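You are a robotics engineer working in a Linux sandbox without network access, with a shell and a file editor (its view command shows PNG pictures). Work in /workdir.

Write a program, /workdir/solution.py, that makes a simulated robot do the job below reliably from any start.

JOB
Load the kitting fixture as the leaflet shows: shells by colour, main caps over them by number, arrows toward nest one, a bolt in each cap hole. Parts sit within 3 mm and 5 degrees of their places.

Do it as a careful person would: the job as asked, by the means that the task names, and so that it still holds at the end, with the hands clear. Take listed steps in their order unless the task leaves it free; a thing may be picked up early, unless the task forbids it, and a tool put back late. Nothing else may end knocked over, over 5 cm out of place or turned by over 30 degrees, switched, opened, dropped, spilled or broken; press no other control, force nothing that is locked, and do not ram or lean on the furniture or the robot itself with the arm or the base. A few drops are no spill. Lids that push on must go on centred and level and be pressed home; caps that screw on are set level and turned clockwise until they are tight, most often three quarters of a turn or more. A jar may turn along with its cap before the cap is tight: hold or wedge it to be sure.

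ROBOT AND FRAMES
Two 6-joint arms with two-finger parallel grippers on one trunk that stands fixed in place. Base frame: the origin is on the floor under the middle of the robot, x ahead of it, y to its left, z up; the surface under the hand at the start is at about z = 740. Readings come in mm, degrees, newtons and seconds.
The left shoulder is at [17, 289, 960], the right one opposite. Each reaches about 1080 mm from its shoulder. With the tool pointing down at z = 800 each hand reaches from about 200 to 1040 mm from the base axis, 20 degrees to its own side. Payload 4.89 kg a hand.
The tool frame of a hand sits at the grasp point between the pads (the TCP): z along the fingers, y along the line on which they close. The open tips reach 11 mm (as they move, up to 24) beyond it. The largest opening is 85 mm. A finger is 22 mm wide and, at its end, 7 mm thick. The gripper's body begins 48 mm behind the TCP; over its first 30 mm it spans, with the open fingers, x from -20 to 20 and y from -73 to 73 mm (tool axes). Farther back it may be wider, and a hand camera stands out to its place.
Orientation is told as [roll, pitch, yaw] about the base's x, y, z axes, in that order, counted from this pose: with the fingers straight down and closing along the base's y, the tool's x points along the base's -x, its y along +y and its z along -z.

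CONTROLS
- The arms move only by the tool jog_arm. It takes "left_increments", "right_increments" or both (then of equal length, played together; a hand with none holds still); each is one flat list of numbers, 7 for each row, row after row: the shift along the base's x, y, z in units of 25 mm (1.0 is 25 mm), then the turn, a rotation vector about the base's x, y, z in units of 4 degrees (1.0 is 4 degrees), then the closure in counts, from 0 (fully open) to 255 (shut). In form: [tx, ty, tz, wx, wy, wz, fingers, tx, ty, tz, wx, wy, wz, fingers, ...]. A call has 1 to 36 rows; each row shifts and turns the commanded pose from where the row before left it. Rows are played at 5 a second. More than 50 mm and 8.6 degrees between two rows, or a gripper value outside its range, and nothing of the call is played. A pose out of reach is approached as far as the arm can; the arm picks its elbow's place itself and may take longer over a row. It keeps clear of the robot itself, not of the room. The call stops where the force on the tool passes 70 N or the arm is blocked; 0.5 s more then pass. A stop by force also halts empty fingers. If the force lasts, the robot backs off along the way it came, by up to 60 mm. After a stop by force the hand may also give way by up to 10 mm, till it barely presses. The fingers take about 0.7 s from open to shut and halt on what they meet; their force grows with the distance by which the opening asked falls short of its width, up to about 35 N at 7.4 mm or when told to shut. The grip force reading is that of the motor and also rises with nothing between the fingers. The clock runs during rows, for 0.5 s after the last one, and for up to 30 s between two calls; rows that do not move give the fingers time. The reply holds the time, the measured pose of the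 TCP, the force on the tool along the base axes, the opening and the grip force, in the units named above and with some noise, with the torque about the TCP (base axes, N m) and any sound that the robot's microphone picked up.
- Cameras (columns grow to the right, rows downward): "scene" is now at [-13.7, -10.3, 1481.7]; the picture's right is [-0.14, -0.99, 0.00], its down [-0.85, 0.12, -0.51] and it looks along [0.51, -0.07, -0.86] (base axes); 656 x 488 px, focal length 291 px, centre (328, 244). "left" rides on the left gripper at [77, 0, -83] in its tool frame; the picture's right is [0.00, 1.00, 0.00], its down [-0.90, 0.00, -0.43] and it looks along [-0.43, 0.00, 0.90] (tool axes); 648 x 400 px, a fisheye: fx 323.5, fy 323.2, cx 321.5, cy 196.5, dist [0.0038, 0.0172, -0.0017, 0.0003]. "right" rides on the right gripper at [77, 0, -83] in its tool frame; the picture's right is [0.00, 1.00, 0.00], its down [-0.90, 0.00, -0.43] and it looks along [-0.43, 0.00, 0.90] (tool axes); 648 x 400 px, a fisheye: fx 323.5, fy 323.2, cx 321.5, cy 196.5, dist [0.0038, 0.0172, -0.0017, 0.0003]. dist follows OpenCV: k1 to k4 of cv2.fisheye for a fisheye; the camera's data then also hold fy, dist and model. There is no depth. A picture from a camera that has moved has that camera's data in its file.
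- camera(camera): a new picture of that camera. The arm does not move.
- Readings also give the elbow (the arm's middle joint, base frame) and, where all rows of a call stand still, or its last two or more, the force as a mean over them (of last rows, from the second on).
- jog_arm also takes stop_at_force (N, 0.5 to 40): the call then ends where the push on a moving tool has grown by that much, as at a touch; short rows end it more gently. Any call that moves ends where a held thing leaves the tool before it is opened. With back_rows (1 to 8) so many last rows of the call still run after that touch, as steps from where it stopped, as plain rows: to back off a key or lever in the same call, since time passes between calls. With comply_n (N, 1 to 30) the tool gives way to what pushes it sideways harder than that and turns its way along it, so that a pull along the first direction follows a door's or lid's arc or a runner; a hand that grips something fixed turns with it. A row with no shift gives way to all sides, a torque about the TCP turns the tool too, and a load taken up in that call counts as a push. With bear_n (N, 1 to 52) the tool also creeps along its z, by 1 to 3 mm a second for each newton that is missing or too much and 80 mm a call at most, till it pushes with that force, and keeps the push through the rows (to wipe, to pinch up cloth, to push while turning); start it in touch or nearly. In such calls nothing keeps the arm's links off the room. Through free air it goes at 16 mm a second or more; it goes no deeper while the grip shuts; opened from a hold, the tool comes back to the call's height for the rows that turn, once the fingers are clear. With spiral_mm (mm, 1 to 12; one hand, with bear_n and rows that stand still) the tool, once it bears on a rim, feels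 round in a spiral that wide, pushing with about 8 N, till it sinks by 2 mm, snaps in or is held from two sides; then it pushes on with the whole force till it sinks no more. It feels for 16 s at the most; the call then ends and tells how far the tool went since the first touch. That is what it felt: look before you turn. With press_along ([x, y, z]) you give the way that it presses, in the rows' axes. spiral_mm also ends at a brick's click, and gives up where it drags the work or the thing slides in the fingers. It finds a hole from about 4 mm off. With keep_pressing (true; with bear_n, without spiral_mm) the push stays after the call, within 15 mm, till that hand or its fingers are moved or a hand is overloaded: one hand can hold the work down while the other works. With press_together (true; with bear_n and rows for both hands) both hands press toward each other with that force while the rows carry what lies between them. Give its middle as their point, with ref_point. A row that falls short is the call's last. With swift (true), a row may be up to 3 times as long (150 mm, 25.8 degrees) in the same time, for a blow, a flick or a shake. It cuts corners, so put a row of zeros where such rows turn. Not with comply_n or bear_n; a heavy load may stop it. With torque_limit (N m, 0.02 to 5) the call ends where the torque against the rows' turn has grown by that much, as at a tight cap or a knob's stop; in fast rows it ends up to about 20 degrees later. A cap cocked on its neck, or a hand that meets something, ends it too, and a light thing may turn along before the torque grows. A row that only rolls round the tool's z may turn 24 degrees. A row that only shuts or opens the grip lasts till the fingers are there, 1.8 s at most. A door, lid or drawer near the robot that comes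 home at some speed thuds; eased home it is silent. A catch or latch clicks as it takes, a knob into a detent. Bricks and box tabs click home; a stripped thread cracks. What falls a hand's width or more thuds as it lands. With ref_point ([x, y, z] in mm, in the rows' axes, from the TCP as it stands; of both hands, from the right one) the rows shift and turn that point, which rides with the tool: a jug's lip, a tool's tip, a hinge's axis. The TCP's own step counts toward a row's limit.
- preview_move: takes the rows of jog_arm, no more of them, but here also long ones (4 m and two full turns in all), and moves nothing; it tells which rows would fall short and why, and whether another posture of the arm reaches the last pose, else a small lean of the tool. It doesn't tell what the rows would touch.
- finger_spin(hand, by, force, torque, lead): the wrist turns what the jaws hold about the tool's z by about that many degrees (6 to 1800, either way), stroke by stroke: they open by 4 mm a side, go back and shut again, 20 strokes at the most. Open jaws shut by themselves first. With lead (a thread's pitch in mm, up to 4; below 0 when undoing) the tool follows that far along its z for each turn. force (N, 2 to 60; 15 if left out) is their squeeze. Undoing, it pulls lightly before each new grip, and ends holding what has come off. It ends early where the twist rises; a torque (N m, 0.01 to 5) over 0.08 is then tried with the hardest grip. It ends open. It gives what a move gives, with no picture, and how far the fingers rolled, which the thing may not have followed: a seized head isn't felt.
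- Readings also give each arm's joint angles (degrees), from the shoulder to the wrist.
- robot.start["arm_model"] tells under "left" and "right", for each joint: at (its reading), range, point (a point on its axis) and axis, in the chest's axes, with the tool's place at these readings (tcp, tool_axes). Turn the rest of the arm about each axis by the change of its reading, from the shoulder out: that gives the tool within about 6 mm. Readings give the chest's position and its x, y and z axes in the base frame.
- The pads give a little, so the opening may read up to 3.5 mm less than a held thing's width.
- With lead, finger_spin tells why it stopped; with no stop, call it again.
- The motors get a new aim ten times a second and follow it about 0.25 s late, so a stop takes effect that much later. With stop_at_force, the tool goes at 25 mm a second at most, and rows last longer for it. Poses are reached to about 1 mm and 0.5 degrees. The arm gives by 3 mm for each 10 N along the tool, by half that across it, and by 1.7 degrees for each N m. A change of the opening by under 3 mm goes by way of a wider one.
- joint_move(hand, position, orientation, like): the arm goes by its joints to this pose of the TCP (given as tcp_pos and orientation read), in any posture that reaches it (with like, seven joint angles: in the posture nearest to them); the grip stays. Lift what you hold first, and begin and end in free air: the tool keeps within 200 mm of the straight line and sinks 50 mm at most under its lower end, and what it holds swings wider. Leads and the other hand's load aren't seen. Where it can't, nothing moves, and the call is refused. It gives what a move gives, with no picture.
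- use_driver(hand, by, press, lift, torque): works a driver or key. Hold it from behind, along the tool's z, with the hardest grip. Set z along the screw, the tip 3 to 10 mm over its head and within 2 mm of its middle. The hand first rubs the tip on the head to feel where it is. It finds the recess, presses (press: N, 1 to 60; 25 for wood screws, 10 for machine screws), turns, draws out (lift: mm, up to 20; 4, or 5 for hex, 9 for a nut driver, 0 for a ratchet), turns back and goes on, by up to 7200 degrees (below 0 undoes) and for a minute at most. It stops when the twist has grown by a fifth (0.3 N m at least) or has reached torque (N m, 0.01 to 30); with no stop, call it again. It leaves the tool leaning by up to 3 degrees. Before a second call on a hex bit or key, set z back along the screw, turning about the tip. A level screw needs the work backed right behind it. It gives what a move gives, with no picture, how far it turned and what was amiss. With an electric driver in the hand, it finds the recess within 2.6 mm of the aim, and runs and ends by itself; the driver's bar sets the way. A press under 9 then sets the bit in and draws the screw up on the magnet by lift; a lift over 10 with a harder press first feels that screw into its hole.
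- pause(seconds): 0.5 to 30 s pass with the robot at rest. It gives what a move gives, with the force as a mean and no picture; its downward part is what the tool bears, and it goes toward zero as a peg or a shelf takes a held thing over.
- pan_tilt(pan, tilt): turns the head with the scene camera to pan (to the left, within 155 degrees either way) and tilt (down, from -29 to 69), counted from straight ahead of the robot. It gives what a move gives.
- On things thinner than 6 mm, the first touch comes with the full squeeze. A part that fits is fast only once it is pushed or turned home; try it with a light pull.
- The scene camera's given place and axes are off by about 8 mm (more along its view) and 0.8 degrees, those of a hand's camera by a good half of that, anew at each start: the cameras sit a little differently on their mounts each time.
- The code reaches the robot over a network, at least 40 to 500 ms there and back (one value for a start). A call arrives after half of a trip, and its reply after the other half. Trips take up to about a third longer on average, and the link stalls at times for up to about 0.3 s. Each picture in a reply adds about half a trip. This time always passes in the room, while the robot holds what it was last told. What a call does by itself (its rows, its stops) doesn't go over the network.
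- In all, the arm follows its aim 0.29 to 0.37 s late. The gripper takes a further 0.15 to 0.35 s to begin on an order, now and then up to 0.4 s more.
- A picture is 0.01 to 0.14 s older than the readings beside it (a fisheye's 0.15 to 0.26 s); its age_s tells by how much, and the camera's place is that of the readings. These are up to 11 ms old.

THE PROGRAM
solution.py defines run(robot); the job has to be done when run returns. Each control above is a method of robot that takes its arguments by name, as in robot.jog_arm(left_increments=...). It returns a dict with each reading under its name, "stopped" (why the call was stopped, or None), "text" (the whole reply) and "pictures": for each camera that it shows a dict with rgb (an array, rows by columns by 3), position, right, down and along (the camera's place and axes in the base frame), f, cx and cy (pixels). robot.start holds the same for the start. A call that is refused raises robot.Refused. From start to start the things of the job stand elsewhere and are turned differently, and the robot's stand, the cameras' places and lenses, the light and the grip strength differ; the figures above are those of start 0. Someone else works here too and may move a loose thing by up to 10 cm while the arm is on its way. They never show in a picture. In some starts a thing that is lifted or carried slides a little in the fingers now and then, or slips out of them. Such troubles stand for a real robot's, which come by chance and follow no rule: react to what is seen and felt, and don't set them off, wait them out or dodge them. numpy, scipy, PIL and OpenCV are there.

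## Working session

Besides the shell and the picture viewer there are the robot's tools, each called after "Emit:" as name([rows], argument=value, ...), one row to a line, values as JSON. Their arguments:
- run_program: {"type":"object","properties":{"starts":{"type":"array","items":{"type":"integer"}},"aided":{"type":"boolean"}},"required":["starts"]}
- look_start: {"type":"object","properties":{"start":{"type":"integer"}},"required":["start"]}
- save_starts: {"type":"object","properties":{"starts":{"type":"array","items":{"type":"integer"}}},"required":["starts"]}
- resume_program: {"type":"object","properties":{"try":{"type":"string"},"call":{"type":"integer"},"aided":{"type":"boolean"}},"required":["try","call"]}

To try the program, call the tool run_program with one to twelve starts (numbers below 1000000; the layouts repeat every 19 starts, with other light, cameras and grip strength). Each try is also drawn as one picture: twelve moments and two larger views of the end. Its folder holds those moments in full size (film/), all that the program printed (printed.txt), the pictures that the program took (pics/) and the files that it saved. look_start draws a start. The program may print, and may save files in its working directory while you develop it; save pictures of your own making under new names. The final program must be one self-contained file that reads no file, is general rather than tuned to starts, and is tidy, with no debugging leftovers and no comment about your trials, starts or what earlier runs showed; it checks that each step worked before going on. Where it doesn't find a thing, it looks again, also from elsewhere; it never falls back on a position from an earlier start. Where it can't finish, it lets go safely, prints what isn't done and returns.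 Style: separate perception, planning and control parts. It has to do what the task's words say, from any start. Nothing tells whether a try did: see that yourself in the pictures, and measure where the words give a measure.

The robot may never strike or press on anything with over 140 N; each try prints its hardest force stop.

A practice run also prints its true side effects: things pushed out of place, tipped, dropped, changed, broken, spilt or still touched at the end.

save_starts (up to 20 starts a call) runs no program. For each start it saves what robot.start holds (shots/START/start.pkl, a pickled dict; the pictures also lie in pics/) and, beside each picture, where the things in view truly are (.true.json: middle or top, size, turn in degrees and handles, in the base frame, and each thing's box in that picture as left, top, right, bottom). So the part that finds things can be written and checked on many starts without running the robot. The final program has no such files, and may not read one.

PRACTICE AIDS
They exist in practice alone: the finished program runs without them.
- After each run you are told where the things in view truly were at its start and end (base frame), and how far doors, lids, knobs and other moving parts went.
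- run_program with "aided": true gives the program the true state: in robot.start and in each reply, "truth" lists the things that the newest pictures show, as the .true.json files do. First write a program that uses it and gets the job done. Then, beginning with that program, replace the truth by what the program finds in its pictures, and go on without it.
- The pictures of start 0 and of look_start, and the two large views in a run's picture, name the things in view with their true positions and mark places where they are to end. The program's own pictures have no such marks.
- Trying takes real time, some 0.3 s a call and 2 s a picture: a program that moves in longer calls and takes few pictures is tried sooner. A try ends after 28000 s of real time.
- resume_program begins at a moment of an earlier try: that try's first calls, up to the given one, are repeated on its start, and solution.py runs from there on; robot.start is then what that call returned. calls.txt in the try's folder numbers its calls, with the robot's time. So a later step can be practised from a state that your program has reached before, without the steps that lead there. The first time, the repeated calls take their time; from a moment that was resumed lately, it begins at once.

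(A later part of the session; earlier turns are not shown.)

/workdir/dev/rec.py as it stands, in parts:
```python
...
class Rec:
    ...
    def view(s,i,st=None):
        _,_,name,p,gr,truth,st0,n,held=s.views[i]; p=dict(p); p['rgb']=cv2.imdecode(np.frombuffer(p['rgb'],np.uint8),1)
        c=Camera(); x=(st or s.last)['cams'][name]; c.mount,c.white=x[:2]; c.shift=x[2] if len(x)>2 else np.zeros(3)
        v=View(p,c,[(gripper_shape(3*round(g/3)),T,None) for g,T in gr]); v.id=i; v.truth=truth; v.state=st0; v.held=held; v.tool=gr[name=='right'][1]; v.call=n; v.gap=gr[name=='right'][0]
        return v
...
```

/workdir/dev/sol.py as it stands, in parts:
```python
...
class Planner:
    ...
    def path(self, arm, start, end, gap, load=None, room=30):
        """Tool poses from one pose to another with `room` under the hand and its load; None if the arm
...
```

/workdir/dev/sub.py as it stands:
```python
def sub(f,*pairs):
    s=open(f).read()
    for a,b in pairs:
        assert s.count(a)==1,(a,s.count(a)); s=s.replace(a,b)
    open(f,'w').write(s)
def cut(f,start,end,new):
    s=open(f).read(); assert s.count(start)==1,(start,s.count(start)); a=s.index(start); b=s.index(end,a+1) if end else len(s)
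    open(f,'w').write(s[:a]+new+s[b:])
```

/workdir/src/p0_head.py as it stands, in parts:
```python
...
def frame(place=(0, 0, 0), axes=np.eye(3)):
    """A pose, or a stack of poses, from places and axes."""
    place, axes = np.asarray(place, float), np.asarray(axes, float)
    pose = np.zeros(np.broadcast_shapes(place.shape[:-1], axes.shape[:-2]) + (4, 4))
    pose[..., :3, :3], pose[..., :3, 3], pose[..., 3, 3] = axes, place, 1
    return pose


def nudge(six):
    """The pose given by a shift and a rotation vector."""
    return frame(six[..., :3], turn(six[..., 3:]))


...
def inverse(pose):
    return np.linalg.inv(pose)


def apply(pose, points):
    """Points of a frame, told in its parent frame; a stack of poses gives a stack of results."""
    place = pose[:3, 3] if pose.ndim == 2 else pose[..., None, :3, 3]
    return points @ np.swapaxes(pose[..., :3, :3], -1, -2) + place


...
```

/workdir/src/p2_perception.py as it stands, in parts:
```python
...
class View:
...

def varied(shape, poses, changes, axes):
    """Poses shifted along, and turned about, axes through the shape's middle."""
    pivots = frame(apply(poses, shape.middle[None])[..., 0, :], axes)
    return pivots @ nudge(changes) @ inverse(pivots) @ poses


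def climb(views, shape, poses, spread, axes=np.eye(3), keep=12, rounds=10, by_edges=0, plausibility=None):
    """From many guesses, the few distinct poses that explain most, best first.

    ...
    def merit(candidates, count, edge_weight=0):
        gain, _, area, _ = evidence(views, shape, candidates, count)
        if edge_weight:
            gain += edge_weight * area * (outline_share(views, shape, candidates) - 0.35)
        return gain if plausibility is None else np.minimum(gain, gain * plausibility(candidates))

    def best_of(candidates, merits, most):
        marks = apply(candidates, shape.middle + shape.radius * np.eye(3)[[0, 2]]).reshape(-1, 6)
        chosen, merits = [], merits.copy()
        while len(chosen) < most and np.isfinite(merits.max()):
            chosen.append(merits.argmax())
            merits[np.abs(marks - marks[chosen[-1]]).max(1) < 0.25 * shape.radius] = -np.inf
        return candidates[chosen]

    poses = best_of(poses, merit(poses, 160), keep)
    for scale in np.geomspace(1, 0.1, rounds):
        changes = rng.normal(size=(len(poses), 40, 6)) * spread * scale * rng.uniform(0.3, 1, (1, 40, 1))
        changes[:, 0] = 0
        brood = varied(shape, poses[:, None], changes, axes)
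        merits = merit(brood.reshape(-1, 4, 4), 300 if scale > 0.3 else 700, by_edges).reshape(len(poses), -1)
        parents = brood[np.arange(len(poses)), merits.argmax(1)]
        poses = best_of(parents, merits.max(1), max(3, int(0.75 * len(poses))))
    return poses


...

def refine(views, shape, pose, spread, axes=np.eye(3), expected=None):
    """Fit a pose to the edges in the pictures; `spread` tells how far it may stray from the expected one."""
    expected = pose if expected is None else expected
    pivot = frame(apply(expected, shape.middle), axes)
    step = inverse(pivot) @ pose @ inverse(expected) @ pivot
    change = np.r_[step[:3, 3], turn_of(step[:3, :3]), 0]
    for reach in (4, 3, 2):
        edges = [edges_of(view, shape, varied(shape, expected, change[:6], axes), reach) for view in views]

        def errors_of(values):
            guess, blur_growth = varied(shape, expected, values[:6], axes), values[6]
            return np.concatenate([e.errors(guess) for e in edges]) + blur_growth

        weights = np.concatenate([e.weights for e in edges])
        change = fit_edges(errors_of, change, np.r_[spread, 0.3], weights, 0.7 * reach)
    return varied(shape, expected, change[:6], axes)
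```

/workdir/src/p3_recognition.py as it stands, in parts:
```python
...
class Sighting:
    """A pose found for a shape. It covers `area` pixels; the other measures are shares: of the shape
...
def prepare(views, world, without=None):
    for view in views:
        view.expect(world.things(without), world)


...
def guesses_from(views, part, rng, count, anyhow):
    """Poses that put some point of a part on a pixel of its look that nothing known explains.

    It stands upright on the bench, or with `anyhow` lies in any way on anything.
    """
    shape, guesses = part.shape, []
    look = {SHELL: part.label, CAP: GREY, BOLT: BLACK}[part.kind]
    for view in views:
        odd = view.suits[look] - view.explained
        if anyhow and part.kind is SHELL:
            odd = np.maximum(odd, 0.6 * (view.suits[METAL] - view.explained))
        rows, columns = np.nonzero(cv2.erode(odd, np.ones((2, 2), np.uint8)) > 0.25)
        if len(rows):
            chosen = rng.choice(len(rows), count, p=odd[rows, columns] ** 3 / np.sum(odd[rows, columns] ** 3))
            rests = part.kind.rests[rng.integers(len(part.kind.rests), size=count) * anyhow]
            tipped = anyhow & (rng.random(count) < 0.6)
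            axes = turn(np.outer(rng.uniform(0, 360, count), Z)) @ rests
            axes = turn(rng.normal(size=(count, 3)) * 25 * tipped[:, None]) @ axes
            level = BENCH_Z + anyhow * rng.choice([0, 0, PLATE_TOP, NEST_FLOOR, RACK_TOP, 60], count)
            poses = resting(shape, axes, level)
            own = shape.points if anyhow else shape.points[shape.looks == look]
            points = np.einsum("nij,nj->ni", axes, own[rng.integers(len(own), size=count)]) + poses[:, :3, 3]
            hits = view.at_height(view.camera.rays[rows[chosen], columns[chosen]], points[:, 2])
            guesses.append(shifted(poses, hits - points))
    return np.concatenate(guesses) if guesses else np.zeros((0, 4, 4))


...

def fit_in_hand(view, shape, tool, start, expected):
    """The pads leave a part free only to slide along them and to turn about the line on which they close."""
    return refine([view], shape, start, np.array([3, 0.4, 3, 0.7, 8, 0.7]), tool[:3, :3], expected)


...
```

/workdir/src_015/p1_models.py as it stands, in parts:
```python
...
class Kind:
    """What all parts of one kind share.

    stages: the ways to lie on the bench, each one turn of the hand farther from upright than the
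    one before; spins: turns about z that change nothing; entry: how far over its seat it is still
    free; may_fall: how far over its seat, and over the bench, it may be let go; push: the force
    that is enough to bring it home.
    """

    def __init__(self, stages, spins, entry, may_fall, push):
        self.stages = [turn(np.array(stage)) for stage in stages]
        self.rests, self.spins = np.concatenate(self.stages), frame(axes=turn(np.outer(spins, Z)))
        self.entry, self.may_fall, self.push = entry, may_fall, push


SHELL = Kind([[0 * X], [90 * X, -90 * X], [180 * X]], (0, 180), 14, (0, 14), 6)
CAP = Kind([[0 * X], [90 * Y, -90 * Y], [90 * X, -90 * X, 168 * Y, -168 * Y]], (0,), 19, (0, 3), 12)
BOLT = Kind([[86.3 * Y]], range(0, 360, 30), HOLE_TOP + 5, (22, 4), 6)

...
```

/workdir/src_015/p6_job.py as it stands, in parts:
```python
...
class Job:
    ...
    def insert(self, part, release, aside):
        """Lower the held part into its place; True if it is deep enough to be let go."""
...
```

```bash
cd /workdir; cat src/p6_job.py
```

```text
# ======================================================================================
# The job
# ======================================================================================

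# Views as (azimuth, slant, distance); those for calibration with a place along the row of patches.
CALIBRATION_VIEWS = [(150, (0, 25, 220)), (150, (-80, 30, 190)), (50, (-130, 15, 210)), (50, (-60, 5, 130)),
                     (-40, (0, 20, 400)), (-130, (20, 45, 190)), (-130, (75, 25, 170))]
WIDE_VIEWS = [(0, 15, 340), (-80, 30, 320), (80, 30, 320)]
CLOSE_VIEWS = [(0, 25, 200), (-100, 30, 200), (100, 30, 200), (180, 20, 200)]
# Where to try next, beside the measured place, when a part does not go in.
PROBES = [(0, 0, 0), (0, 0, 0), (1.5, 0, 0), (-1.5, 0, 0), (0, 1.5, 0), (0, -1.5, 0)]


def middle_of(part, pose=None):
    return apply(part.pose if pose is None else pose, part.shape.middle)


class Job:
    # How often a part is worked on at the most; it is sought a few times more, so that its place is known.
    HANDLINGS, SEARCHES = 20, 26

    def __init__(self, robot):
        self.rig, self.world = Rig(robot), World()
        self.planner = Planner(self.world, [hand.arm for hand in self.rig.hands.values()])
        self.hand = self.rig.hands["left"]
        self.failed_picks = []
        self.in_hand = self.held = self.misreading = None

    # ---- getting about

    def path_to(self, hand, pose, opening=FULLY_OPEN):
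        return self.planner.path(hand.arm, hand.tool, pose, (int(hand.opening), int(opening)))

    def park(self, hand):
        if apart(hand.tool, hand.arm.parked)[0] > 10:
            path = self.path_to(hand, hand.arm.parked)
            hand.follow(path or [shifted(hand.tool, 100 * Z), hand.arm.parked])

    def use(self, arm):
        """Work with this arm from now on; the other one gets out of its way."""
        if arm is not self.hand.arm:
            self.park(self.hand)
            self.hand = self.rig.hands[arm.side]

    def travel(self, pose, opening=FULLY_OPEN):
        """Take the empty hand to a pose; False if the arm cannot."""
        path = self.path_to(self.hand, pose, opening)
        if path is None or not self.hand.can_follow(path):
            return False
        self.hand.opening = opening
        self.hand.follow(path)
        return True

    def look(self):
        """A picture from the working hand. It tells how a held part sits in the fingers now; parts that
        are plainly not where they were count as lost."""
        view = self.rig.picture(self.hand.side)
        if self.in_hand:
            seen = find_in_hand(view, self.world, self.in_hand, self.hand.tool, self.held @ self.misreading)
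            if seen.is_likely:
                self.held = inverse(self.hand.tool) @ seen.pose @ inverse(self.misreading)
            view.grippers.append((self.in_hand.shape, self.hand.tool @ self.held, ANY))
        prepare([view], self.world)
        for part in [] if self.lost_parts() else self.world.parts:
            if part.pose is not None and np.linalg.norm(middle_of(part) - view.pose[:3, 3]) < 380:
                seen = Sighting([view], part.shape, part.pose)
                if seen.area > 500 and seen.shown > 0.6 and seen.suits < 0.35:
                    part.lose()
        return view

    def look_at(self, target, wishes, enough=None, arms=None):
        """Pictures of a point from the wished sides, as far as the hands can get there."""
        views = []
        for arm in arms or sorted(self.planner.arms, key=lambda arm: arm is not self.hand.arm):
            for wish in wishes:
                pose = self.planner.viewpoint(arm, np.asarray(target, float), *wish)
                if pose is not None and len(views) < (enough or len(wishes)):
                    self.use(arm)
                    if self.travel(pose):
                        views.append(self.look())
            if len(views) >= min(2, enough or len(wishes)):
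                break
        return views

    # ---- learning the station

    def clear_the_view(self):
        for hand in self.rig.hands.values():
            high = max(hand.tool[2, 3], 1060)
            over_park = frame((*hand.arm.parked[:2, 3], high), FINGERS_DOWN)
            hand.follow([shifted(hand.tool, (high - hand.tool[2, 3]) * Z), over_park, hand.arm.parked])

    def locate_station(self):
        pan, tilt = self.rig.readings["head pan, tilt"]
        for aside, up in ((0, 0), (0, 10), (20, 0), (-20, 0)):
            if aside or up:
                self.rig.turn_head(pan + aside, tilt - up)
            view = self.rig.picture("scene")
            if find_station(view, self.world):
                self.world.set_bench(find_bench([view], self.world))
                return view
        raise GiveUp("the fixture, the bolt rack and the leaflet were not all found")

    def calibrate_cameras(self):
        """Look at the fixture's patches from many sides with each hand."""
        world, views = self.world, []
        for aside in (0, 40):
            for arm, (along, wish) in product(self.planner.arms[::-1], CALIBRATION_VIEWS):
                target = apply(world.fixture, (-80, arm.sign * (along + aside), PLATE_TOP))
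                views += self.look_at(target, [wish], arms=[arm])
            pose, share = calibrate(views, world)
            balance_on_labels(views, pose)
            world.fixed["fixture"] = (world.fixed["fixture"][0], pose, None)
            prepare(views, world)
            world.colours = read_colours(views, pose)
            if share > 0.75 and None not in world.colours:
                world.fixed["fixture"] = (fixture_shape(world.colours), pose, None)
                world.digits = read_digits(views, pose)
                return
        raise GiveUp("the fixture's patches could not be made out")

    def survey(self, azimuth=0):
        """Pictures from high up that together show the work area."""
        views, distance = [], 400
        places = [(60, 470), (-140, 420), (-150, 130), (40, 0), (-150, -130), (-60, -380)]
        for x, y in places if self.hand.side == "left" else places[::-1]:
            arms = sorted(self.planner.arms, key=lambda arm: -arm.sign * (y + 1))
            views += self.look_at(apply(self.world.fixture, (x, y, 0)), [(azimuth, 20, distance)], arms=arms)
        return views

    def find_parts(self, scene):
        world, views = self.world, self.survey()
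        for name in ("rack", "leaflet"):
            refine_fixed(views, world, name)
        world.set_bench(find_bench([scene, *views], world))
        cap, bolt = cap_shape(), bolt_shape()
        world.parts = [Part(SHELL, shell_shape(colour), colour) for colour in world.colours]
        world.parts += [Part(CAP, cap) for _ in NEST_Y] + [Part(BOLT, bolt) for _ in RACK_HOLES]
        for part, hole in zip(world.of_kind(BOLT), world.rack_holes()):
            part.pose = settled(part, hole)
        for azimuth in (70, -70, None):
            for part in world.parts:
                if part.pose is None:
                    seen = find_upright(views, world, part)
                    part.pose = settled(part, seen.pose) if seen else None
            if azimuth is None or all(part.pose is not None for part in world.parts):
                break
            views = self.survey(azimuth)
        for part in world.parts:
            if part.pose is None:
                part.lose(world.fixture[:3, 3])
                self.find(part)

    def number_caps(self):
        """Read each cap from close by, again from other sides until the numbers are clear."""
        caps = self.world.of_kind(CAP)
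        scores, views, unclear = np.zeros((5, 5)), [[] for _ in caps], range(5)
        for first in range(3):
            for i in unclear:
                if caps[i].pose is None:
                    self.find(caps[i])
                wishes = [(azimuth, 15, 170) for azimuth in np.roll((0, -90, 90), first)]
                views[i] = views[i][-1:] + self.look_at(middle_of(caps[i]), wishes, enough=1)
                if self.confirm(caps[i], views[i], (4, 4, 0.5, 0.5, 0.5, 5)):
                    caps[i].pose, scores[i] = read_cap(views[i], self.world, caps[i].pose)
            numbers = linear_sum_assignment(-scores)[1]
            unclear = [i for i in range(5) if scores[i].argmax() != numbers[i] or scores[i].max() < 0.6]
            if not unclear:
                break
        if len(unclear) > 1:
            raise GiveUp("the caps' numbers could not be read")
        for cap, number in zip(caps, numbers):
            cap.label = int(number) + 1

    # ---- keeping track of the parts

    def lost_parts(self):
        return [part for part in self.world.parts
                if part.pose is None and part is not self.in_hand and part.attempts < self.SEARCHES]

    def confirm(self, part, views, spread):
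        """Update a part's pose from pictures; if it is not about where it was, it is lost.

        A seated part is measured from its seat, so that small errors cannot pile up.
        """
        if part.pose is not None and views:
            free = (1, 1, 0, 0, 0, 1) if part.lies_flat else np.ones(6)
            seat = self.world.seat_taken_by(part)
            seen = track(views, self.world, part, part.pose if seat is None else seat, np.multiply(spread, free))
            if seen.is_good:
                part.pose = settled(part, seen.pose)
                return True
            part.lose()
        return False

    def find(self, part):
        """Search for a lost part: first round where it was, then all over the bench."""
        centre, aside = np.array([*part.last_seen[:2], BENCH_Z + 25]), (-35, 0, 0, 35)[part.attempts % 4]
        wide, close = (np.add(wishes, (aside, 0, 0)) for wishes in (WIDE_VIEWS, CLOSE_VIEWS))
        searches = [(lambda: self.look_at(centre, wide), 260), (lambda: self.look_at(centre, close), 150),
                    (lambda: self.survey(aside), 2000), (lambda: self.survey(70) + self.survey(-70), 2000)]
        for pictures, within in searches:
            seen = find_fallen(pictures(), self.world, part, centre, within)
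            if seen:
                near = middle_of(part, seen.pose)
                views = self.look_at(near, close, enough=3)
                seen = find_fallen(views, self.world, part, near, 60)
            if seen:
                part.pose = settled(part, seen.pose)
                self.check_number(part, views)
                self.check_neighbours(part, views)
                return
        part.attempts += 8
        raise Setback("it was not found")

    def check_neighbours(self, part, views):
        """A part that has fallen may have knocked those round it."""
        for other in self.world.parts:
            if other is not part and other.pose is not None and np.linalg.norm(middle_of(other) - middle_of(part)) < 130:
                prepare(views, self.world, other)
                seen = Sighting(views, other.shape, other.pose)
                if seen.area > 1000 and seen.shown > 0.4:
                    self.confirm(other, views, (1, 1, 0.3, 1.5, 1.5, 1.5))

    def check_number(self, part, views):
        """Turn a cap's pose by its arrow, and trade numbers with another cap if its labels clearly say so."""
        if part.kind is CAP:
            part.pose, scores = read_cap(views, self.world, part.pose)
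            number = int(scores.argmax()) + 1
            if part.label and scores.max() > max(0.75, scores[part.label - 1] + 0.15):
                other = next(cap for cap in self.world.of_kind(CAP) if cap.label == number)
                other.label, part.label = part.label, number

    # ---- picking up

    def choose_transfer(self, part):
        """The cheapest way to take a part to its seat, or a step nearer, that the arm can follow."""
        tools = {side: hand.tool for side, hand in self.rig.hands.items()}
        for options in self.planner.transfers(part, tools, self.hand.arm):
            refused = []
            for plan, release in islice((option for option in options if not self.has_failed(option[0].pick)), 400):
                place = release.tool(inverse(plan.grasp))
                if len(refused) < 8 and not any(arm is plan.arm and max(*apart(pick, plan.pick), *apart(end, place)) < 12
                                                for arm, pick, end in refused):
                    self.use(plan.arm)
                    there = self.path_to(self.hand, self.over(part, plan, 45), plan.opening)
                    onward = self.planner.path(plan.arm, plan.pick, shifted(place, 70 * Z), (int(plan.width),))
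                    if there and onward and self.hand.can_follow([*there, plan.pick]) \
                            and self.hand.can_follow([*there, *onward, place]):
                        return plan
                    refused.append((plan.arm, plan.pick, place))
        return None

    def has_failed(self, pick):
        return any(distance < 12 and angle < 20 for distance, angle in (apart(pick, old) for old in self.failed_picks))

    @staticmethod
    def over(part, plan, room):
        """The pose on the way down to a pick at which the finger tips are `room` over the part."""
        closing = plan.pick[:3, 1]
        depth = apply(part.pose, part.shape.corners)[:, 2].max() - apply(plan.pick, hand_points(plan.opening))[:, 2].min()
        return shifted(plan.pick, unit(Z - closing[2] * closing) * (min(depth, 70) + room))

    def pick_up(self, part):
        """Go over a part, see exactly where it is, and close the fingers on it."""
        plan = self.choose_transfer(part)
        if plan is None:
            part.lose()
            part.attempts += 2
            raise Setback("no way to grip it was found")
        hand = self.hand
        if not self.travel(self.over(part, plan, 45), plan.opening):
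            raise Setback("the arm cannot get over it")
        view = self.look()
        if not self.confirm(part, [view], (3, 3, 0.7, 2, 2, 5)):
            raise Setback("it is not where it was")
        before = part.pose
        self.check_number(part, [view])
        if apart(before, part.pose)[1] > 90:
            raise Setback("its arrow points the other way")
        plan.aim_at(part)
        hand.settle_at(self.over(part, plan, 6), 1)
        if hand.feel_to(plan.pick, 10) > 4:
            part.lose()
            self.failed_picks.append(plan.pick)
            raise Setback("the fingers met something on the way down")
        view = self.look()
        if not self.confirm(part, [view], (2, 2, 0.3, 1, 1, 3)):
            raise Setback("it is no longer between the fingers")
        self.misreading = frame()
        if part.kind is not BOLT:
            self.misreading = inverse(part.pose) @ fit_in_hand(view, part.shape, hand.tool, part.pose, part.pose)
        plan.aim_at(part)
        error = inverse(hand.tool) @ plan.pick
        if np.linalg.norm(error[:3, 3]) > 5:
            raise Setback("it has moved")
        if not hand.close_on(plan.width):
            part.lose()
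            raise Setback("the fingers did not get hold of it")
        self.held = nudge(np.r_[error[:3, 3] * (1, 0, 1), turn_of(error[:3, :3]) * Y]) @ inverse(plan.grasp)
        self.in_hand = part
        part.lose()

    # ---- putting down

    def carrying_path(self, part, end):
        """The way for the held part; it is low, unless a lost part may lie in it."""
        hand, load = self.hand, apply(self.held, part.shape.solid[::4])
        return self.planner.path(hand.arm, hand.tool, end, (int(hand.gap),), load, 74 if self.lost_parts() else 14)

    def choose_release(self, part):
        """Where to put the held part, and the path to a pose just over that."""
        hand = self.hand
        for options in self.planner.releases_of_held(part, hand.arm, hand.tool, self.held, hand.held_width):
            for release in islice(options, 0, 24, 2):
                path = self.carrying_path(part, release.tool(self.held, release.entry))
                if path and hand.can_follow([*path, release.tool(self.held)]):
                    return release, path[:-1]
        raise Setback("no place to put it down can be reached")

    def carry(self, part):
        """Carry the part to just over its place, checking the hold before the last stretch and at the end."""
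        hand = self.hand
        release, path = self.choose_release(part)
        far = [i for i, pose in enumerate(path) if np.linalg.norm(pose[:2, 3] - path[-1][:2, 3]) > 150]
        hand.follow(path[:max(far, default=0) + 1], 25)
        self.look()
        for _ in range(3):
            release, path = self.choose_release(part)
            hand.follow(path, 25)
            view = self.look()
            wanted = release.tool(self.held)
            if np.linalg.norm(wanted[:2, 3] - hand.tool[:2, 3]) < 8 and apart(wanted, hand.tool)[1] < 8:
                break
        if part.kind is BOLT:
            self.aim_at_hole(release, view)
        return release

    def aim_at_hole(self, release, view):
        """Measure the cap under a bolt once more, in the picture that shows the bolt over it."""
        for cap in self.world.of_kind(CAP):
            if self.world.is_seated(cap) and apart(cap.pose, release.seat)[0] < HOLE_X + 5:
                seen = track([view], self.world, cap, cap.pose, (0.7, 0.7, 0.1, 0.2, 0.2, 0.5))
                if seen.is_good:
                    mouth = apply(inverse(cap.pose) @ release.seat, HOLE_TOP * Z)
                    release.seat = shifted(release.seat, (apply(seen.pose, mouth) - apply(cap.pose, mouth)) * (1, 1, 0))

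    def insert(self, part, release, aside):
        """Lower the held part into its place; True if it is deep enough to be let go."""
        hand, home = self.hand, shifted(release.tool(self.held, -1), aside)
        hand.settle_at(shifted(release.tool(self.held, release.entry), aside))
        short = hand.feel_to(home, part.kind.push)
        if short > release.slack and part.kind is not BOLT and self.world.is_over_fixture(release.seat[:3, 3]):
            hand.feel_for_hole(-Z)
            short = hand.feel_to(home, part.kind.push)
        return short < release.slack

    def put_down(self, part):
        """Bring the held part home, let go, and see where it is."""
        for aside in PROBES:
            release = self.carry(part)
            if self.insert(part, release, aside):
                break
        else:
            part.attempts += 2
            raise Blocked("it does not go into its place")
        self.hand.set_fingers(release.opening)
        self.in_hand, part.pose = None, release.seat
        self.back_off()
        if not (self.confirm(part, [self.look()], (2, 2, 0.3, 3, 3, 3)) and sits_at(part, release.seat)):
            part.lose(middle_of(part, release.seat))

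    def back_off(self):
        rise = min(70, BENCH_Z + 220 - self.hand.tool[2, 3])
        if rise > 0:
            self.hand.follow([shifted(self.hand.tool, rise * Z)], 25)

    def let_go_safely(self):
        """Take what the hand still holds to a free spot, lower it until it touches, and open."""
        hand, part = self.hand, self.in_hand
        if hand.held_width:
            here = middle_of(part, hand.tool @ self.held)
            for spot in self.planner.free_spots(part, here):
                path = self.carrying_path(part, shifted(hand.tool, (spot - here) * (1, 1, 0)))
                if path and hand.can_follow(path):
                    hand.follow(path, 25)
                    break
            fall = self.world.terrain().clearance(hand.tool @ self.held, part.shape.corners, 0)
            hand.feel_to(shifted(hand.tool, -(fall + 3) * Z), 6)
            hand.set_fingers(min(hand.gap + 15, FULLY_OPEN))

    def recover(self):
        """After a setback, end with an empty hand that is clear of everything."""
        for step in (self.let_go_safely, self.note_drop, self.back_off):
            with suppress(Setback):
                step()

    def note_drop(self):
        if self.in_hand:
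            self.in_hand.lose(middle_of(self.in_hand, self.hand.tool @ self.held))
            self.in_hand = None
        elif self.hand.opening == 0:
            self.hand.set_fingers(min(self.hand.gap + 15, FULLY_OPEN))

    # ---- the order of the work

    def next_part(self):
        """A lost part, else the topmost that lies askew on the fixture, else the next in the leaflet's order."""
        world = self.world
        if self.lost_parts():
            return self.lost_parts()[0]
        waiting = [part for part in world.parts
                   if part.pose is not None and not world.is_seated(part) and part.attempts < self.HANDLINGS]
        askew = [part for part in waiting if world.is_over_fixture(middle_of(part))]
        if askew:
            return max(askew, key=lambda part: middle_of(part)[2])
        due = [part for part in waiting if world.vacant(world.ready_seats(part), part)]
        return min(due, default=None, key=lambda part: (
            (SHELL, CAP, BOLT).index(part.kind), not part.attempts, -part.label if part.kind is CAP else 0))

    def inspect(self):
        """Look at each nest, and measure anew what can be seen in it."""
        for index in range(len(NEST_Y)):
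            target = apply(self.world.nest(index), 55 * Z)
            views = self.look_at(target, [(azimuth, 30, 210) for azimuth in (40, -40, 0)], enough=1)
            parts = self.world.in_nest(index)
            capped = any(part.kind is CAP for part in parts)
            for part in parts:
                if not (capped and part.kind is SHELL):
                    self.confirm(part, views, (1, 1, 0.3, 1.5, 1.5, 1.5))

    def work_on(self, part):
        part.attempts += 1
        try:
            if part.pose is None:
                self.find(part)
            else:
                self.pick_up(part)
                self.put_down(part)
        except Setback as setback:
            print(f"{part}: {setback}")
            self.recover()
            if isinstance(setback, Blocked):
                self.inspect()

    def load(self):
        """Work until a last look at the nests leaves nothing to do."""
        while self.next_part():
            while part := self.next_part():
                self.work_on(part)
            self.inspect()

    def report(self):
        undone = [str(part) for part in self.world.parts if not self.world.is_seated(part)]
        if undone or not self.world.parts:
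            print("Not in place:", ", ".join(undone) or "any part")
        else:
            print("The fixture is loaded.")

    def run(self):
        try:
            self.clear_the_view()
            scene = self.locate_station()
            self.calibrate_cameras()
            self.find_parts(scene)
            self.number_caps()
            self.load()
        except (GiveUp, Setback) as reason:
            print(f"Stopped: {reason}")
            self.recover()
        with suppress(Setback):
            self.park(self.hand)
        self.report()


def run(robot):
    Job(robot).run()
```

```bash
cd /workdir; cat dev/harness.py dev/drop.py dev/rec.py dev/k3.py dev/mh.py dev/sub.py; ls dev; ls; free -m
```

```text
# ---- development harness: logs everything to log.txt and rec.pkl
import pickle as _pk, time as _tm, traceback as _tb
np.set_printoptions(precision=1,suppress=True,linewidth=200)
_G=globals(); _LOG=[None]; _REC=[None]; _JOB=[None]; _VID=[0]; _TRUTH=[None]; _DEPTH=[0]
def _log(*a):
    j=_JOB[0]; _LOG[0].write('%6.1f '%(j.rig.readings['clock'] if j else 0)+' '.join(str(x) for x in a)+'\n'); _LOG[0].flush()
def _rec(*x): _pk.dump(x,_REC[0]); _REC[0].flush()
def _p6(T): return np.r_[T[:3,3],turn_of(T[:3,:3])]
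def _tl(T): return np.r_[T[:3,3],lean_of(T),heading(-T[:3,0])]
def _kind(p): return {SHELL:'shell',CAP:'cap',BOLT:'bolt'}[p.kind]
def _state(w): return dict(parts=[(_kind(p),p.label,p.pose) for p in w.parts],fixed={k:v[1] for k,v in w.fixed.items()},colours=w.colours,digits=w.digits,bench=getattr(w,'_b',None),cams={k:(c.mount,c.white,c.shift) for k,c in _JOB[0].rig.cameras.items()})
def _err(part,T):
    tr=_TRUTH[0]
    if not tr: return ''
    m=apply(T,part.shape.middle); c=[t for t in tr if _kind(part) in t['name']]
    if not c: return ''
    t=min(c,key=lambda t:np.linalg.norm(m-t['centre'])); d=m-t['centre']
    return 'TRUE d=%s yaw=%s tilt=%s'%(d,t['yaw'],t['tilt']) if np.linalg.norm(d)<25 else ''
class _Robot:
    def __init__(s,r): s.r=r; s.start=r.start; s.Refused=r.Refused; s.n=0
    def __getattr__(s,name):
        def f(**k):
            x=getattr(s.r,name)(**k); s.n+=1
            if name=='camera': _TRUTH[0]=x.get('truth'); s.pic=x['pictures'][k['camera']]
            if (x.get('stopped') and 'as was asked' not in x['stopped']) or x.get('heard') or any('out of reach' in q for q in x):
                h=_JOB[0].hand.side; _log('   !call',s.n,name,(x.get('stopped') or '')[:80].replace('the force on the tool changed by as much as was ask','touch'),x.get('heard'),[q for q in x if 'out of' in q],x.get(h+'_tcp_pos'),'F',x.get(h+'_wrist_force'),'gap',x.get(h+'_finger_gap'))
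            if name=='preview_move' and 'fall short' in x['text']: _log('   preview:',x['text'][:230].replace('\n',' '))
            return x
        return f
def _wrap(owner,name,after):
    f=owner[name] if isinstance(owner,dict) else getattr(owner,name)
    def g(*a,**k):
        t=_tm.process_time(); r=f(*a,**k); after(r,_tm.process_time()-t,*a,**k); return r
    if isinstance(owner,dict): owner[name]=g
    else: setattr(owner,name,g)
def _pic(v,t,rig,name):
    v.id=_VID[0]; _VID[0]+=1; p=dict(rig.robot.pic); p['rgb']=cv2.imencode('.png',np.asarray(p['rgb']))[1].tobytes()
    j=_JOB[0]
    _rec('view',v.id,name,p,[(h.gap,h.tool) for h in rig.hands.values()],_TRUTH[0],_state(j.world),rig.robot.n,(j.world.parts.index(j.in_hand),j.held) if j.in_hand else None)
_wrap(Rig,'picture',_pic)
_wrap(World,'set_bench',lambda r,t,w,c:setattr(w,'_b',c))
def _sg(s): return 'None' if s is None else '%s s%.2f a%.2f e%.2f n%d'%(_p6(s.pose),s.suits,s.adds,s.traced,s.area)
def _seen(name):
    def after(r,t,views,world,part,*a):
        vs=views if isinstance(views,list) else [views]; x=''
        if name=='find_in_hand': x='slide %s'%_p6(inverse(a[0])@r.pose@inverse(a[1]))
        if name=='track': x='d %s'%np.r_[apply(r.pose,part.shape.middle)-apply(a[0],part.shape.middle),turn_of(r.pose[:3,:3]@a[0][:3,:3].T)]
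        _log('  ',name,part,[v.id for v in vs],_sg(r),x,_err(part,r.pose) if r else '','%.1fs'%t)
        _rec('call',name,[v.id for v in vs],_state(world),world.parts.index(part),a,r and r.pose,r and (r.suits,r.adds,r.area))
    _wrap(_G,name,after)
for _n in ('track','find_in_hand','find_upright','find_fallen'): _seen(_n)
_wrap(_G,'calibrate',lambda r,t,v,w:_log('calibrate',len(v),_p6(r[0]),'share %.2f'%r[1],[np.r_[c.mount,c.shift].round(2).tolist() for c in list(_JOB[0].rig.cameras.values())[:2]],'%.1fs'%t))
_wrap(_G,'refine_fixed',lambda r,t,v,w,n:_log('fixed',n,_p6(inverse(w.fixture)@w.fixed[n][1])))
_wrap(_G,'find_bench',lambda r,t,v,w:_log('bench',(r[[0,2]]-w.fixture[:2,3]).ravel()))
_wrap(_G,'read_cap',lambda r,t,v,w,p:_log('   read_cap',[x.id for x in v],'flip' if apart(p,r[0])[1]>90 else '',r[1].round(2).tolist()))
_wrap(Job,'choose_transfer',lambda r,t,j,p:_log('transfer',p,'call',j.rig.robot.n,r and (r.arm.side,str(_tl(r.pick)),int(r.width),int(r.opening)),'%.1fs'%t))
_wrap(Job,'choose_release',lambda r,t,j,p:_log('   release',_p6(inverse(j.world.fixture)@r[0].seat),'tool',_tl(r[0].tool(j.held)),'fall %.1f'%r[0].fall,'n',len(r[1]),'%.1fs'%t))
_wrap(Hand,'feel_to',lambda r,t,h,p,f:_log('   feel',h.tool[:3,3]-p[:3,3],'F',h.rig.readings[h.side+'_wrist_force']))
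_wrap(Hand,'settle_at',lambda r,t,h,p,*a:_log('   settle',h.tool[:3,3]-p[:3,3]))
_wrap(Hand,'close_on',lambda r,t,h,w:_log('   close',w,h.gap,'misreading',_p6(_JOB[0].misreading),h.rig.readings[h.side+'_grasp_force'],'call',h.rig.robot.n))
_lose=Part.lose
def _l(s,near=None):
    c=_tb.extract_stack()[-2].name; _lose(s,near)
    if c!='pick_up' or _JOB[0].in_hand is not s: _log('   LOST',s,'in',c,s.last_seen)
Part.lose=_l
_print=print
def print(*a): _log('PRINT',*a); _print(*a)
def _begin(robot):
    _LOG[0]=open('log.txt','w'); _REC[0]=open('rec.pkl','wb'); _JOB[0]=Job(_Robot(robot)); return _JOB[0]
def _end(j):
    _rec('end',_state(j.world)); _print('clock',j.rig.readings['clock'],'calls',j.rig.robot.n,'pics',_VID[0],'cpu',round(_tm.process_time()))
def run(robot):
    j=_begin(robot)
    try: j.run()
    except Exception: _log(_tb.format_exc()); _print(_tb.format_exc()[-700:])
    _end(j)
# ---- development harness: lets parts fall on purpose
_P={'shell':.4,'cap':.5,'bolt':.35}; _D=dict(left=None,seen=set(),rng=None)
def _plan_drop(r,t,j,p):
    if _D['rng'] is None: _D['rng']=np.random.default_rng(int(1e3*abs(j.rig.cameras['left'].mount[0]))+_SEED)
    g=_D['rng']
    if id(p) not in _D['seen']:
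        _D['seen'].add(id(p)); n=len(in_steps(j.hand.tool,r[1],25))+3
        if g.random()<_P[_kind(p)]: _D['left']=int(g.integers(2,n) if g.random()<.65 else g.integers(max(2,n-7),n))
_SEED=0
_wrap(Job,'choose_release',_plan_drop)
_play=Hand.play
def _pl(s,rows,**o):
    if not s.held_width or o: _D['left']=None
    n=_D['left']
    if n is not None and n>=len(rows): _D['left']-=len(rows)
    elif n is not None:
        _D['left']=None; j=_JOB[0]; w=s.held_width; s.held_width=None
        rows=rows+s.rest(4); c=(85-s.gap-9)*3
        k=max(0,n-30)
        if k: _play(s,rows[:k])
        _play(s,rows[k:n]+[r[:6]+[c] for r in rows[n:n+4]]+[[0]*6+[c]]*2)
        _log('DROP',j.in_hand,apply(inverse(j.world.fixture),middle_of(j.in_hand,s.tool@j.held)))
        s.held_width=w; rows=s.rest(4)
    return _play(s,rows,**o)
Hand.play=_pl
import sys,pickle; sys.path.insert(0,'/workdir/dev')
import numpy as np, cv2
from sol import *
import sol as S, vis
np.set_printoptions(precision=2,suppress=True,linewidth=200)
KIND={'shell':SHELL,'cap':CAP,'bolt':BOLT}
from functools import cache
@cache
def shape_of(kind,label): return shell_shape(label) if kind=='shell' else cap_shape() if kind=='cap' else bolt_shape()
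@cache
def fixed_shape(k,cols): return fixture_shape(list(cols) if cols and None not in cols else [TINTED]*5) if k=='fixture' else rack_shape() if k=='rack' else leaflet_shape()
class Rec:
    def __init__(s,name):
        s.name=name; s.views={}; s.calls=[]; s.end=None
        f=open(f'/workdir/runs/{name}/rec.pkl','rb')
        while True:
            try: x=pickle.load(f)
            except Exception: break
            if x[0]=='view': s.views[x[1]]=x
            elif x[0]=='call': s.calls.append(x)
            else: s.end=x[1]
        s.last=s.views[max(s.views)][6]
    def world(s,st):
        w=World(); w.colours,w.digits=st['colours'],st['digits']
        w.fixed={k:(fixed_shape(k,tuple(w.colours)),T,ANY if k=='leaflet' else None) for k,T in st['fixed'].items()}
        for k,l,T in st['parts']:
            p=Part(KIND[k],shape_of(k,l if k=='shell' else None),l); p.pose=T; w.parts.append(p)
        if st['bench'] is not None: w.set_bench(st['bench'])
        return w
    def view(s,i,st=None):
        _,_,name,p,gr,truth,st0,n,held=s.views[i]; p=dict(p); p['rgb']=cv2.imdecode(np.frombuffer(p['rgb'],np.uint8),1)
        c=Camera(); x=(st or s.last)['cams'][name]; c.mount,c.white=x[:2]; c.shift=x[2] if len(x)>2 else np.zeros(3)
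        v=View(p,c,[(gripper_shape(3*round(g/3)),T,None) for g,T in gr]); v.id=i; v.truth=truth; v.state=st0; v.held=held; v.tool=gr[name=='right'][1]; v.call=n; v.gap=gr[name=='right'][0]
        return v
    def call(s,name,vid,k=0):
        c=[c for c in s.calls if c[1]==name and vid in c[2]][k]
        return s.unpack(c)
    def unpack(s,c):
        w=s.world(c[3]); return [s.view(i) for i in c[2]],w,w.parts[c[4]],c[5],c[6]
def plain(v,scale=1): return vis.draw(v,[],None,scale)
if __name__=='__main__':
    r=Rec(sys.argv[1]); ids=[int(a) for a in sys.argv[2:]]
    vis.grid([plain(r.view(i)) for i in ids],3 if len(ids)>4 else 2,labels=ids)
# benchmark of find_fallen on recorded situations: k3.py part/of [filter]
from rec import *
import pickle,time,sol
cases=pickle.load(open('dev/fallen.pkl','rb'))
a,b=map(int,sys.argv[1].split('/')); flt=sys.argv[2] if len(sys.argv)>2 else 'True'
r=None; n=ok=0; t0=time.process_time()
for j,c in enumerate(cases):
    if j%b!=a or not eval(flt,dict(c,j=j)): continue
    if r is None or r.name!=c['run']: r=Rec(c['run'])
    vs,w,p,args,T=r.unpack(r.calls[c['i']]); args=args[:2]
    s=find_fallen(vs,w,p,*args)
    msg='None'; good=False
    if s:
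        m=apply(s.pose,p.shape.middle); tilt=angle_to(s.pose[:3,2],Z)
        msg='%s tilt %.0f s%.2f a%.2f e%.2f n%d'%(m.round(1),tilt,s.suits,s.adds,s.traced,s.area)
        good=any(np.linalg.norm(m-t[0])<3.5 and abs(tilt-t[2])<7 for t in c['truth']) if c['truth'] else s.traced>.6
    n+=1; ok+=good
    if not good or len(sys.argv)>3: print(j,c['run'],c['kind'],c['within'],c['views'][0],msg,c['truth'][:2],flush=True)
print('ok',ok,'of',n,'cpu %.0f'%(time.process_time()-t0))
# in-hand overlays, zoomed on the middle of the picture
from rec import *
R={}; ims=[]; L=[]
for a0 in sys.argv[1:]:
    run,a=a0.split('/'); r=R.setdefault(run,None) or Rec(run if '_' in run else '015_start'+run); R[run]=r
    vs,w,p,args,T=r.call('find_in_hand',int(a)); prepare(vs,w,p); v=vs[0]
    im=vis.draw(v,[(p.shape,T,(0,0,255))],None,2,gamma=.55)
    ims.append(im[130:730,480:800]); L.append(a0)
    print(a0,'held',np.r_[(inverse(args[0])@T@frame(85*Z))[:3,3],(inverse(args[0])@T)[:3,2]])
vis.grid(ims,6,labels=L)
def sub(f,*pairs):
    s=open(f).read()
    for a,b in pairs:
        assert s.count(a)==1,(a,s.count(a)); s=s.replace(a,b)
    open(f,'w').write(s)
def cut(f,start,end,new):
    s=open(f).read(); assert s.count(start)==1,(start,s.count(start)); a=s.index(start); b=s.index(end,a+1) if end else len(s)
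    open(f,'w').write(s[:a]+new+s[b:])
ba.py
base.py
build.py
cal0.pkl
cam.py
drop.py
e1.py
e2.py
e3.py
e4.py
e5.py
e6.py
e7.py
ev.sh
fallen.pkl
g1.py
g2.py
g3.py
g4.py
g5.py
g6.py
g7.py
h1.py
h2.py
h3.py
h4.py
h5.py
h6.py
h7.py
harness.py
i1.py
i2.py
i3.py
i4.py
j1.py
j2.py
j3.py
j4.py
j5.py
j6.py
k1.py
k2.py
k3.py
m0_left.npy
mh.py
mont.py
mv.py
ov.py
rec.py
sol.py
sub.py
t1.py
t2.py
t3.py
vis.py
dev
pics
runs
shots
solution.py
src
src_013
src_014
src_015
start0
v
               total        used        free      shared  buff/cache   available
Mem:            3987         442        2841          13         973        3544
Swap:              0           0           0
```

```bash
cd /workdir; cat > /tmp/e2.py <<'EOF'
import sys; sys.path.insert(0,'dev')
from sub import *
sub('src/p2_perception.py',
('''def varied(shape, poses, changes, axes):
    """Poses shifted along, and turned about, axes through the shape's middle."""
    pivots = frame(apply(poses, shape.middle[None])[..., 0, :], axes)
    return pivots @ nudge(changes) @ inverse(pivots) @ poses


def climb(views, shape, poses, spread, axes=np.eye(3), keep=12, rounds=10, by_edges=0, plausibility=None):
''','''def varied(shape, poses, changes, pivot=None):
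    """Poses shifted along, and turned about, the axes of a pivot; without one, about the shape's middle."""
    pivot = frame(apply(poses, shape.middle[None])[..., 0, :]) if pivot is None else pivot
    return pivot @ nudge(changes) @ inverse(pivot) @ poses


def climb(views, shape, poses, spread, pivot=None, keep=12, rounds=10, by_edges=0, plausibility=None):
'''),
('brood = varied(shape, poses[:, None], changes, axes)','brood = varied(shape, poses[:, None], changes, pivot)'),
('def refine(views, shape, pose, spread, axes=np.eye(3), expected=None):','def refine(views, shape, pose, spread, pivot=None, expected=None):'),
('pivot = frame(apply(expected, shape.middle), axes)\n','pivot = frame(apply(expected, shape.middle)) if pivot is None else pivot\n'),
('varied(shape, expected, change[:6], axes), reach)','varied(shape, expected, change[:6], pivot), reach)'),
('varied(shape, expected, values[:6], axes), values[6]','varied(shape, expected, values[:6], pivot), values[6]'),
('return varied(shape, expected, change[:6], axes)','return varied(shape, expected, change[:6], pivot)'),
('''    poses = best_of(poses, merit(poses, 160), keep)
''','''    poses = poses[np.argsort(-merit(poses, 160), kind="stable")[:1200]]
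    poses = best_of(poses, merit(poses, 300, by_edges), keep)
'''),
)
sub('src/p3_recognition.py',
('odd = view.suits[look] - view.explained\n','odd = np.float32(view.suits[look] - view.explained)\n'))
cut('src/p3_recognition.py','def fit_in_hand(',None,'''def pads_of(tool):
    return tool @ frame(12 * Z)


def fit_in_hand(view, part, tool, pose):
    """Fit a held part's pose as far as the pads leave it free to move."""
    return refine([view], part.shape, pose, part.kind.play, pads_of(tool))


def find_in_hand(view, world, part, tool, held):
    """How a part sits between the fingers, as a sighting in the base frame."""
    prepare([view], world, part)
    shape, play, pads = part.shape, part.kind.play * (part.kind.play > 1), pads_of(tool)
    steady = Sighting([view], shape, fit_in_hand(view, part, tool, tool @ held))
    guesses = varied(shape, steady.pose, np.random.default_rng(0).normal(size=(6000, 6)) * 1.6 * play, pads)
    starts = climb([view], shape, guesses, play / 2, pads, keep=8, rounds=8, by_edges=1.5)
    slid = max((Sighting([view], shape, fit_in_hand(view, part, tool, start)) for start in starts[:2]),
               key=lambda sighting: sighting.merit)
    return slid if slid.merit > steady.merit + 0.015 * steady.area else steady
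''')
sub('src/p1_models.py',
('''that is enough to bring it home.
    """

    def __init__(self, stages, spins, entry, may_fall, push):''','''that is enough to bring it home; play: how far it is apt to shift and turn between the pads,
    along and about the tool's axes.
    """

    def __init__(self, stages, spins, entry, may_fall, push, play):'''),
('self.entry, self.may_fall, self.push = entry, may_fall, push','self.entry, self.may_fall, self.push, self.play = entry, may_fall, push, np.array(play)'),
('(0, 180), 14, (0, 14), 6)','(0, 180), 14, (0, 14), 6, (3, 0.4, 3, 0.7, 8, 0.7))'),
('(0,), 19, (0, 3), 12)','(0,), 19, (0, 3), 12,\n           (3, 0.4, 3, 0.7, 8, 0.7))'),
('(22, 4), 6)','(22, 4), 6, (3, 0.4, 3, 5, 12, 5))'))
sub('src/p6_job.py',('fit_in_hand(view, part.shape, hand.tool, part.pose, part.pose)','fit_in_hand(view, part, hand.tool, part.pose)'))
EOF
python /tmp/e2.py; python dev/build.py; export OMP_NUM_THREADS=1 OPENBLAS_NUM_THREADS=1; for i in 0 1; do python dev/k3.py $i/2 "j in (17,18,54,62,63,64,65,67,118,119,121,155,156,164,179,218,223,225,228,230,231,234)" v > /tmp/k$i.txt 2>&1 & done; wait; cat /tmp/k0.txt /tmp/k1.txt
```

```text
18 013_start0 bolt 60 122 [446.1  93.  801.9] tilt 144 s0.79 a0.12 e0.43 n2862 [([478.0, 88.0, 844.0], 75.0, 61)]
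54 014_start8 bolt 60 93 [ 532.4 -236.1  767.7] tilt 59 s0.92 a0.33 e0.66 n6798 [([532.0, -236.0, 766.0], -43.0, 60)]
62 014_start8 bolt 260 166 [573.8 175.1 821.8] tilt 16 s0.87 a0.17 e0.57 n4463 [([577.0, 185.0, 820.0], -21.0, 0)]
64 015_start10 shell 260 49 [ 557.3 -179.4  750.9] tilt 157 s0.87 a0.29 e0.46 n2523 []
118 015_start13 cap 260 106 [395.2 171.1 761. ] tilt 90 s0.93 a0.50 e0.53 n15042 [([394.0, 171.0, 760.0], 21.0, 90), ([393.0, 211.0, 785.0], -54.0, 18)]
156 015_start16 shell 150 175 [487.7 -95.1 768.1] tilt 170 s1.00 a0.39 e0.64 n8664 [([488.0, -95.0, 767.0], 97.0, 169)]
164 015_start16 bolt 260 381 [461.5  36.1 780.8] tilt 133 s0.99 a0.28 e0.39 n416 [([534.0, -264.0, 797.0], 24.0, 25)]
218 015_start9 bolt 60 167 [633.   -4.9 762.4] tilt 85 s1.00 a0.64 e0.79 n3131 [([633.0, -5.0, 762.0], -86.0, 86)]
228 015_start9 bolt 60 436 [611.3 -91.7 763. ] tilt 84 s0.98 a0.41 e0.73 n5759 [([612.0, -92.0, 762.0], -75.0, 86), ([644.0, -104.0, 762.0], 94.0, 86)]
230 015_start9 bolt 260 445 [611.6 -91.6 763.1] tilt 84 s0.98 a0.50 e0.71 n1872 [([612.0, -92.0, 762.0], -75.0, 86), ([644.0, -104.0, 762.0], 94.0, 86)]
234 015_start9 bolt 60 560 [ 659.5 -238.8  776.1] tilt 94 s0.96 a0.28 e0.43 n767 [([624.0, -289.0, 800.0], 38.0, 0)]
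ok 6 of 11 cpu 38
17 013_start0 bolt 260 119 None [([478.0, 88.0, 844.0], 75.0, 61)]
63 014_start8 bolt 60 169 [557.5 184.  787. ] tilt 98 s0.86 a-0.13 e0.73 n943 [([577.0, 185.0, 820.0], -21.0, 0)]
65 015_start10 shell 150 52 [ 551.5 -165.   754.7] tilt 118 s0.89 a0.38 e0.65 n6909 []
67 015_start10 shell 60 62 [ 550.9 -164.5  755.3] tilt 119 s0.87 a0.39 e0.62 n6066 []
119 015_start13 cap 150 109 [393.9 170.8 761.2] tilt 90 s0.93 a0.54 e0.47 n50113 [([394.0, 171.0, 760.0], 21.0, 90), ([393.0, 211.0, 785.0], -54.0, 18)]
121 015_start13 cap 60 119 [393.9 170.9 761.2] tilt 90 s0.93 a0.52 e0.60 n39634 [([394.0, 171.0, 760.0], 21.0, 90), ([393.0, 211.0, 785.0], -54.0, 18)]
155 015_start16 shell 60 160 [487.7 -95.  768.5] tilt 169 s1.00 a0.40 e0.65 n7437 [([488.0, -95.0, 767.0], 97.0, 169)]
179 015_start18 shell 260 53 [341.2 -24.2 754.6] tilt 169 s0.95 a0.50 e0.78 n2682 [([342.0, -25.0, 753.0], -22.0, 169)]
223 015_start9 bolt 60 303 [631.5   5.8 763.2] tilt 85 s0.99 a0.53 e0.64 n5495 [([632.0, 5.0, 762.0], -95.0, 86)]
225 015_start9 bolt 260 386 [ 614.9 -102.   762.9] tilt 85 s0.99 a0.58 e0.86 n1966 [([708.0, -13.0, 759.0], -86.0, 90), ([616.0, -102.0, 762.0], 82.0, 86)]
231 015_start9 bolt 150 448 [611.6 -91.6 762.2] tilt 84 s0.99 a0.61 e0.76 n6947 [([612.0, -92.0, 762.0], -75.0, 86), ([644.0, -104.0, 762.0], 94.0, 86)]
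ok 9 of 11 cpu 41
```

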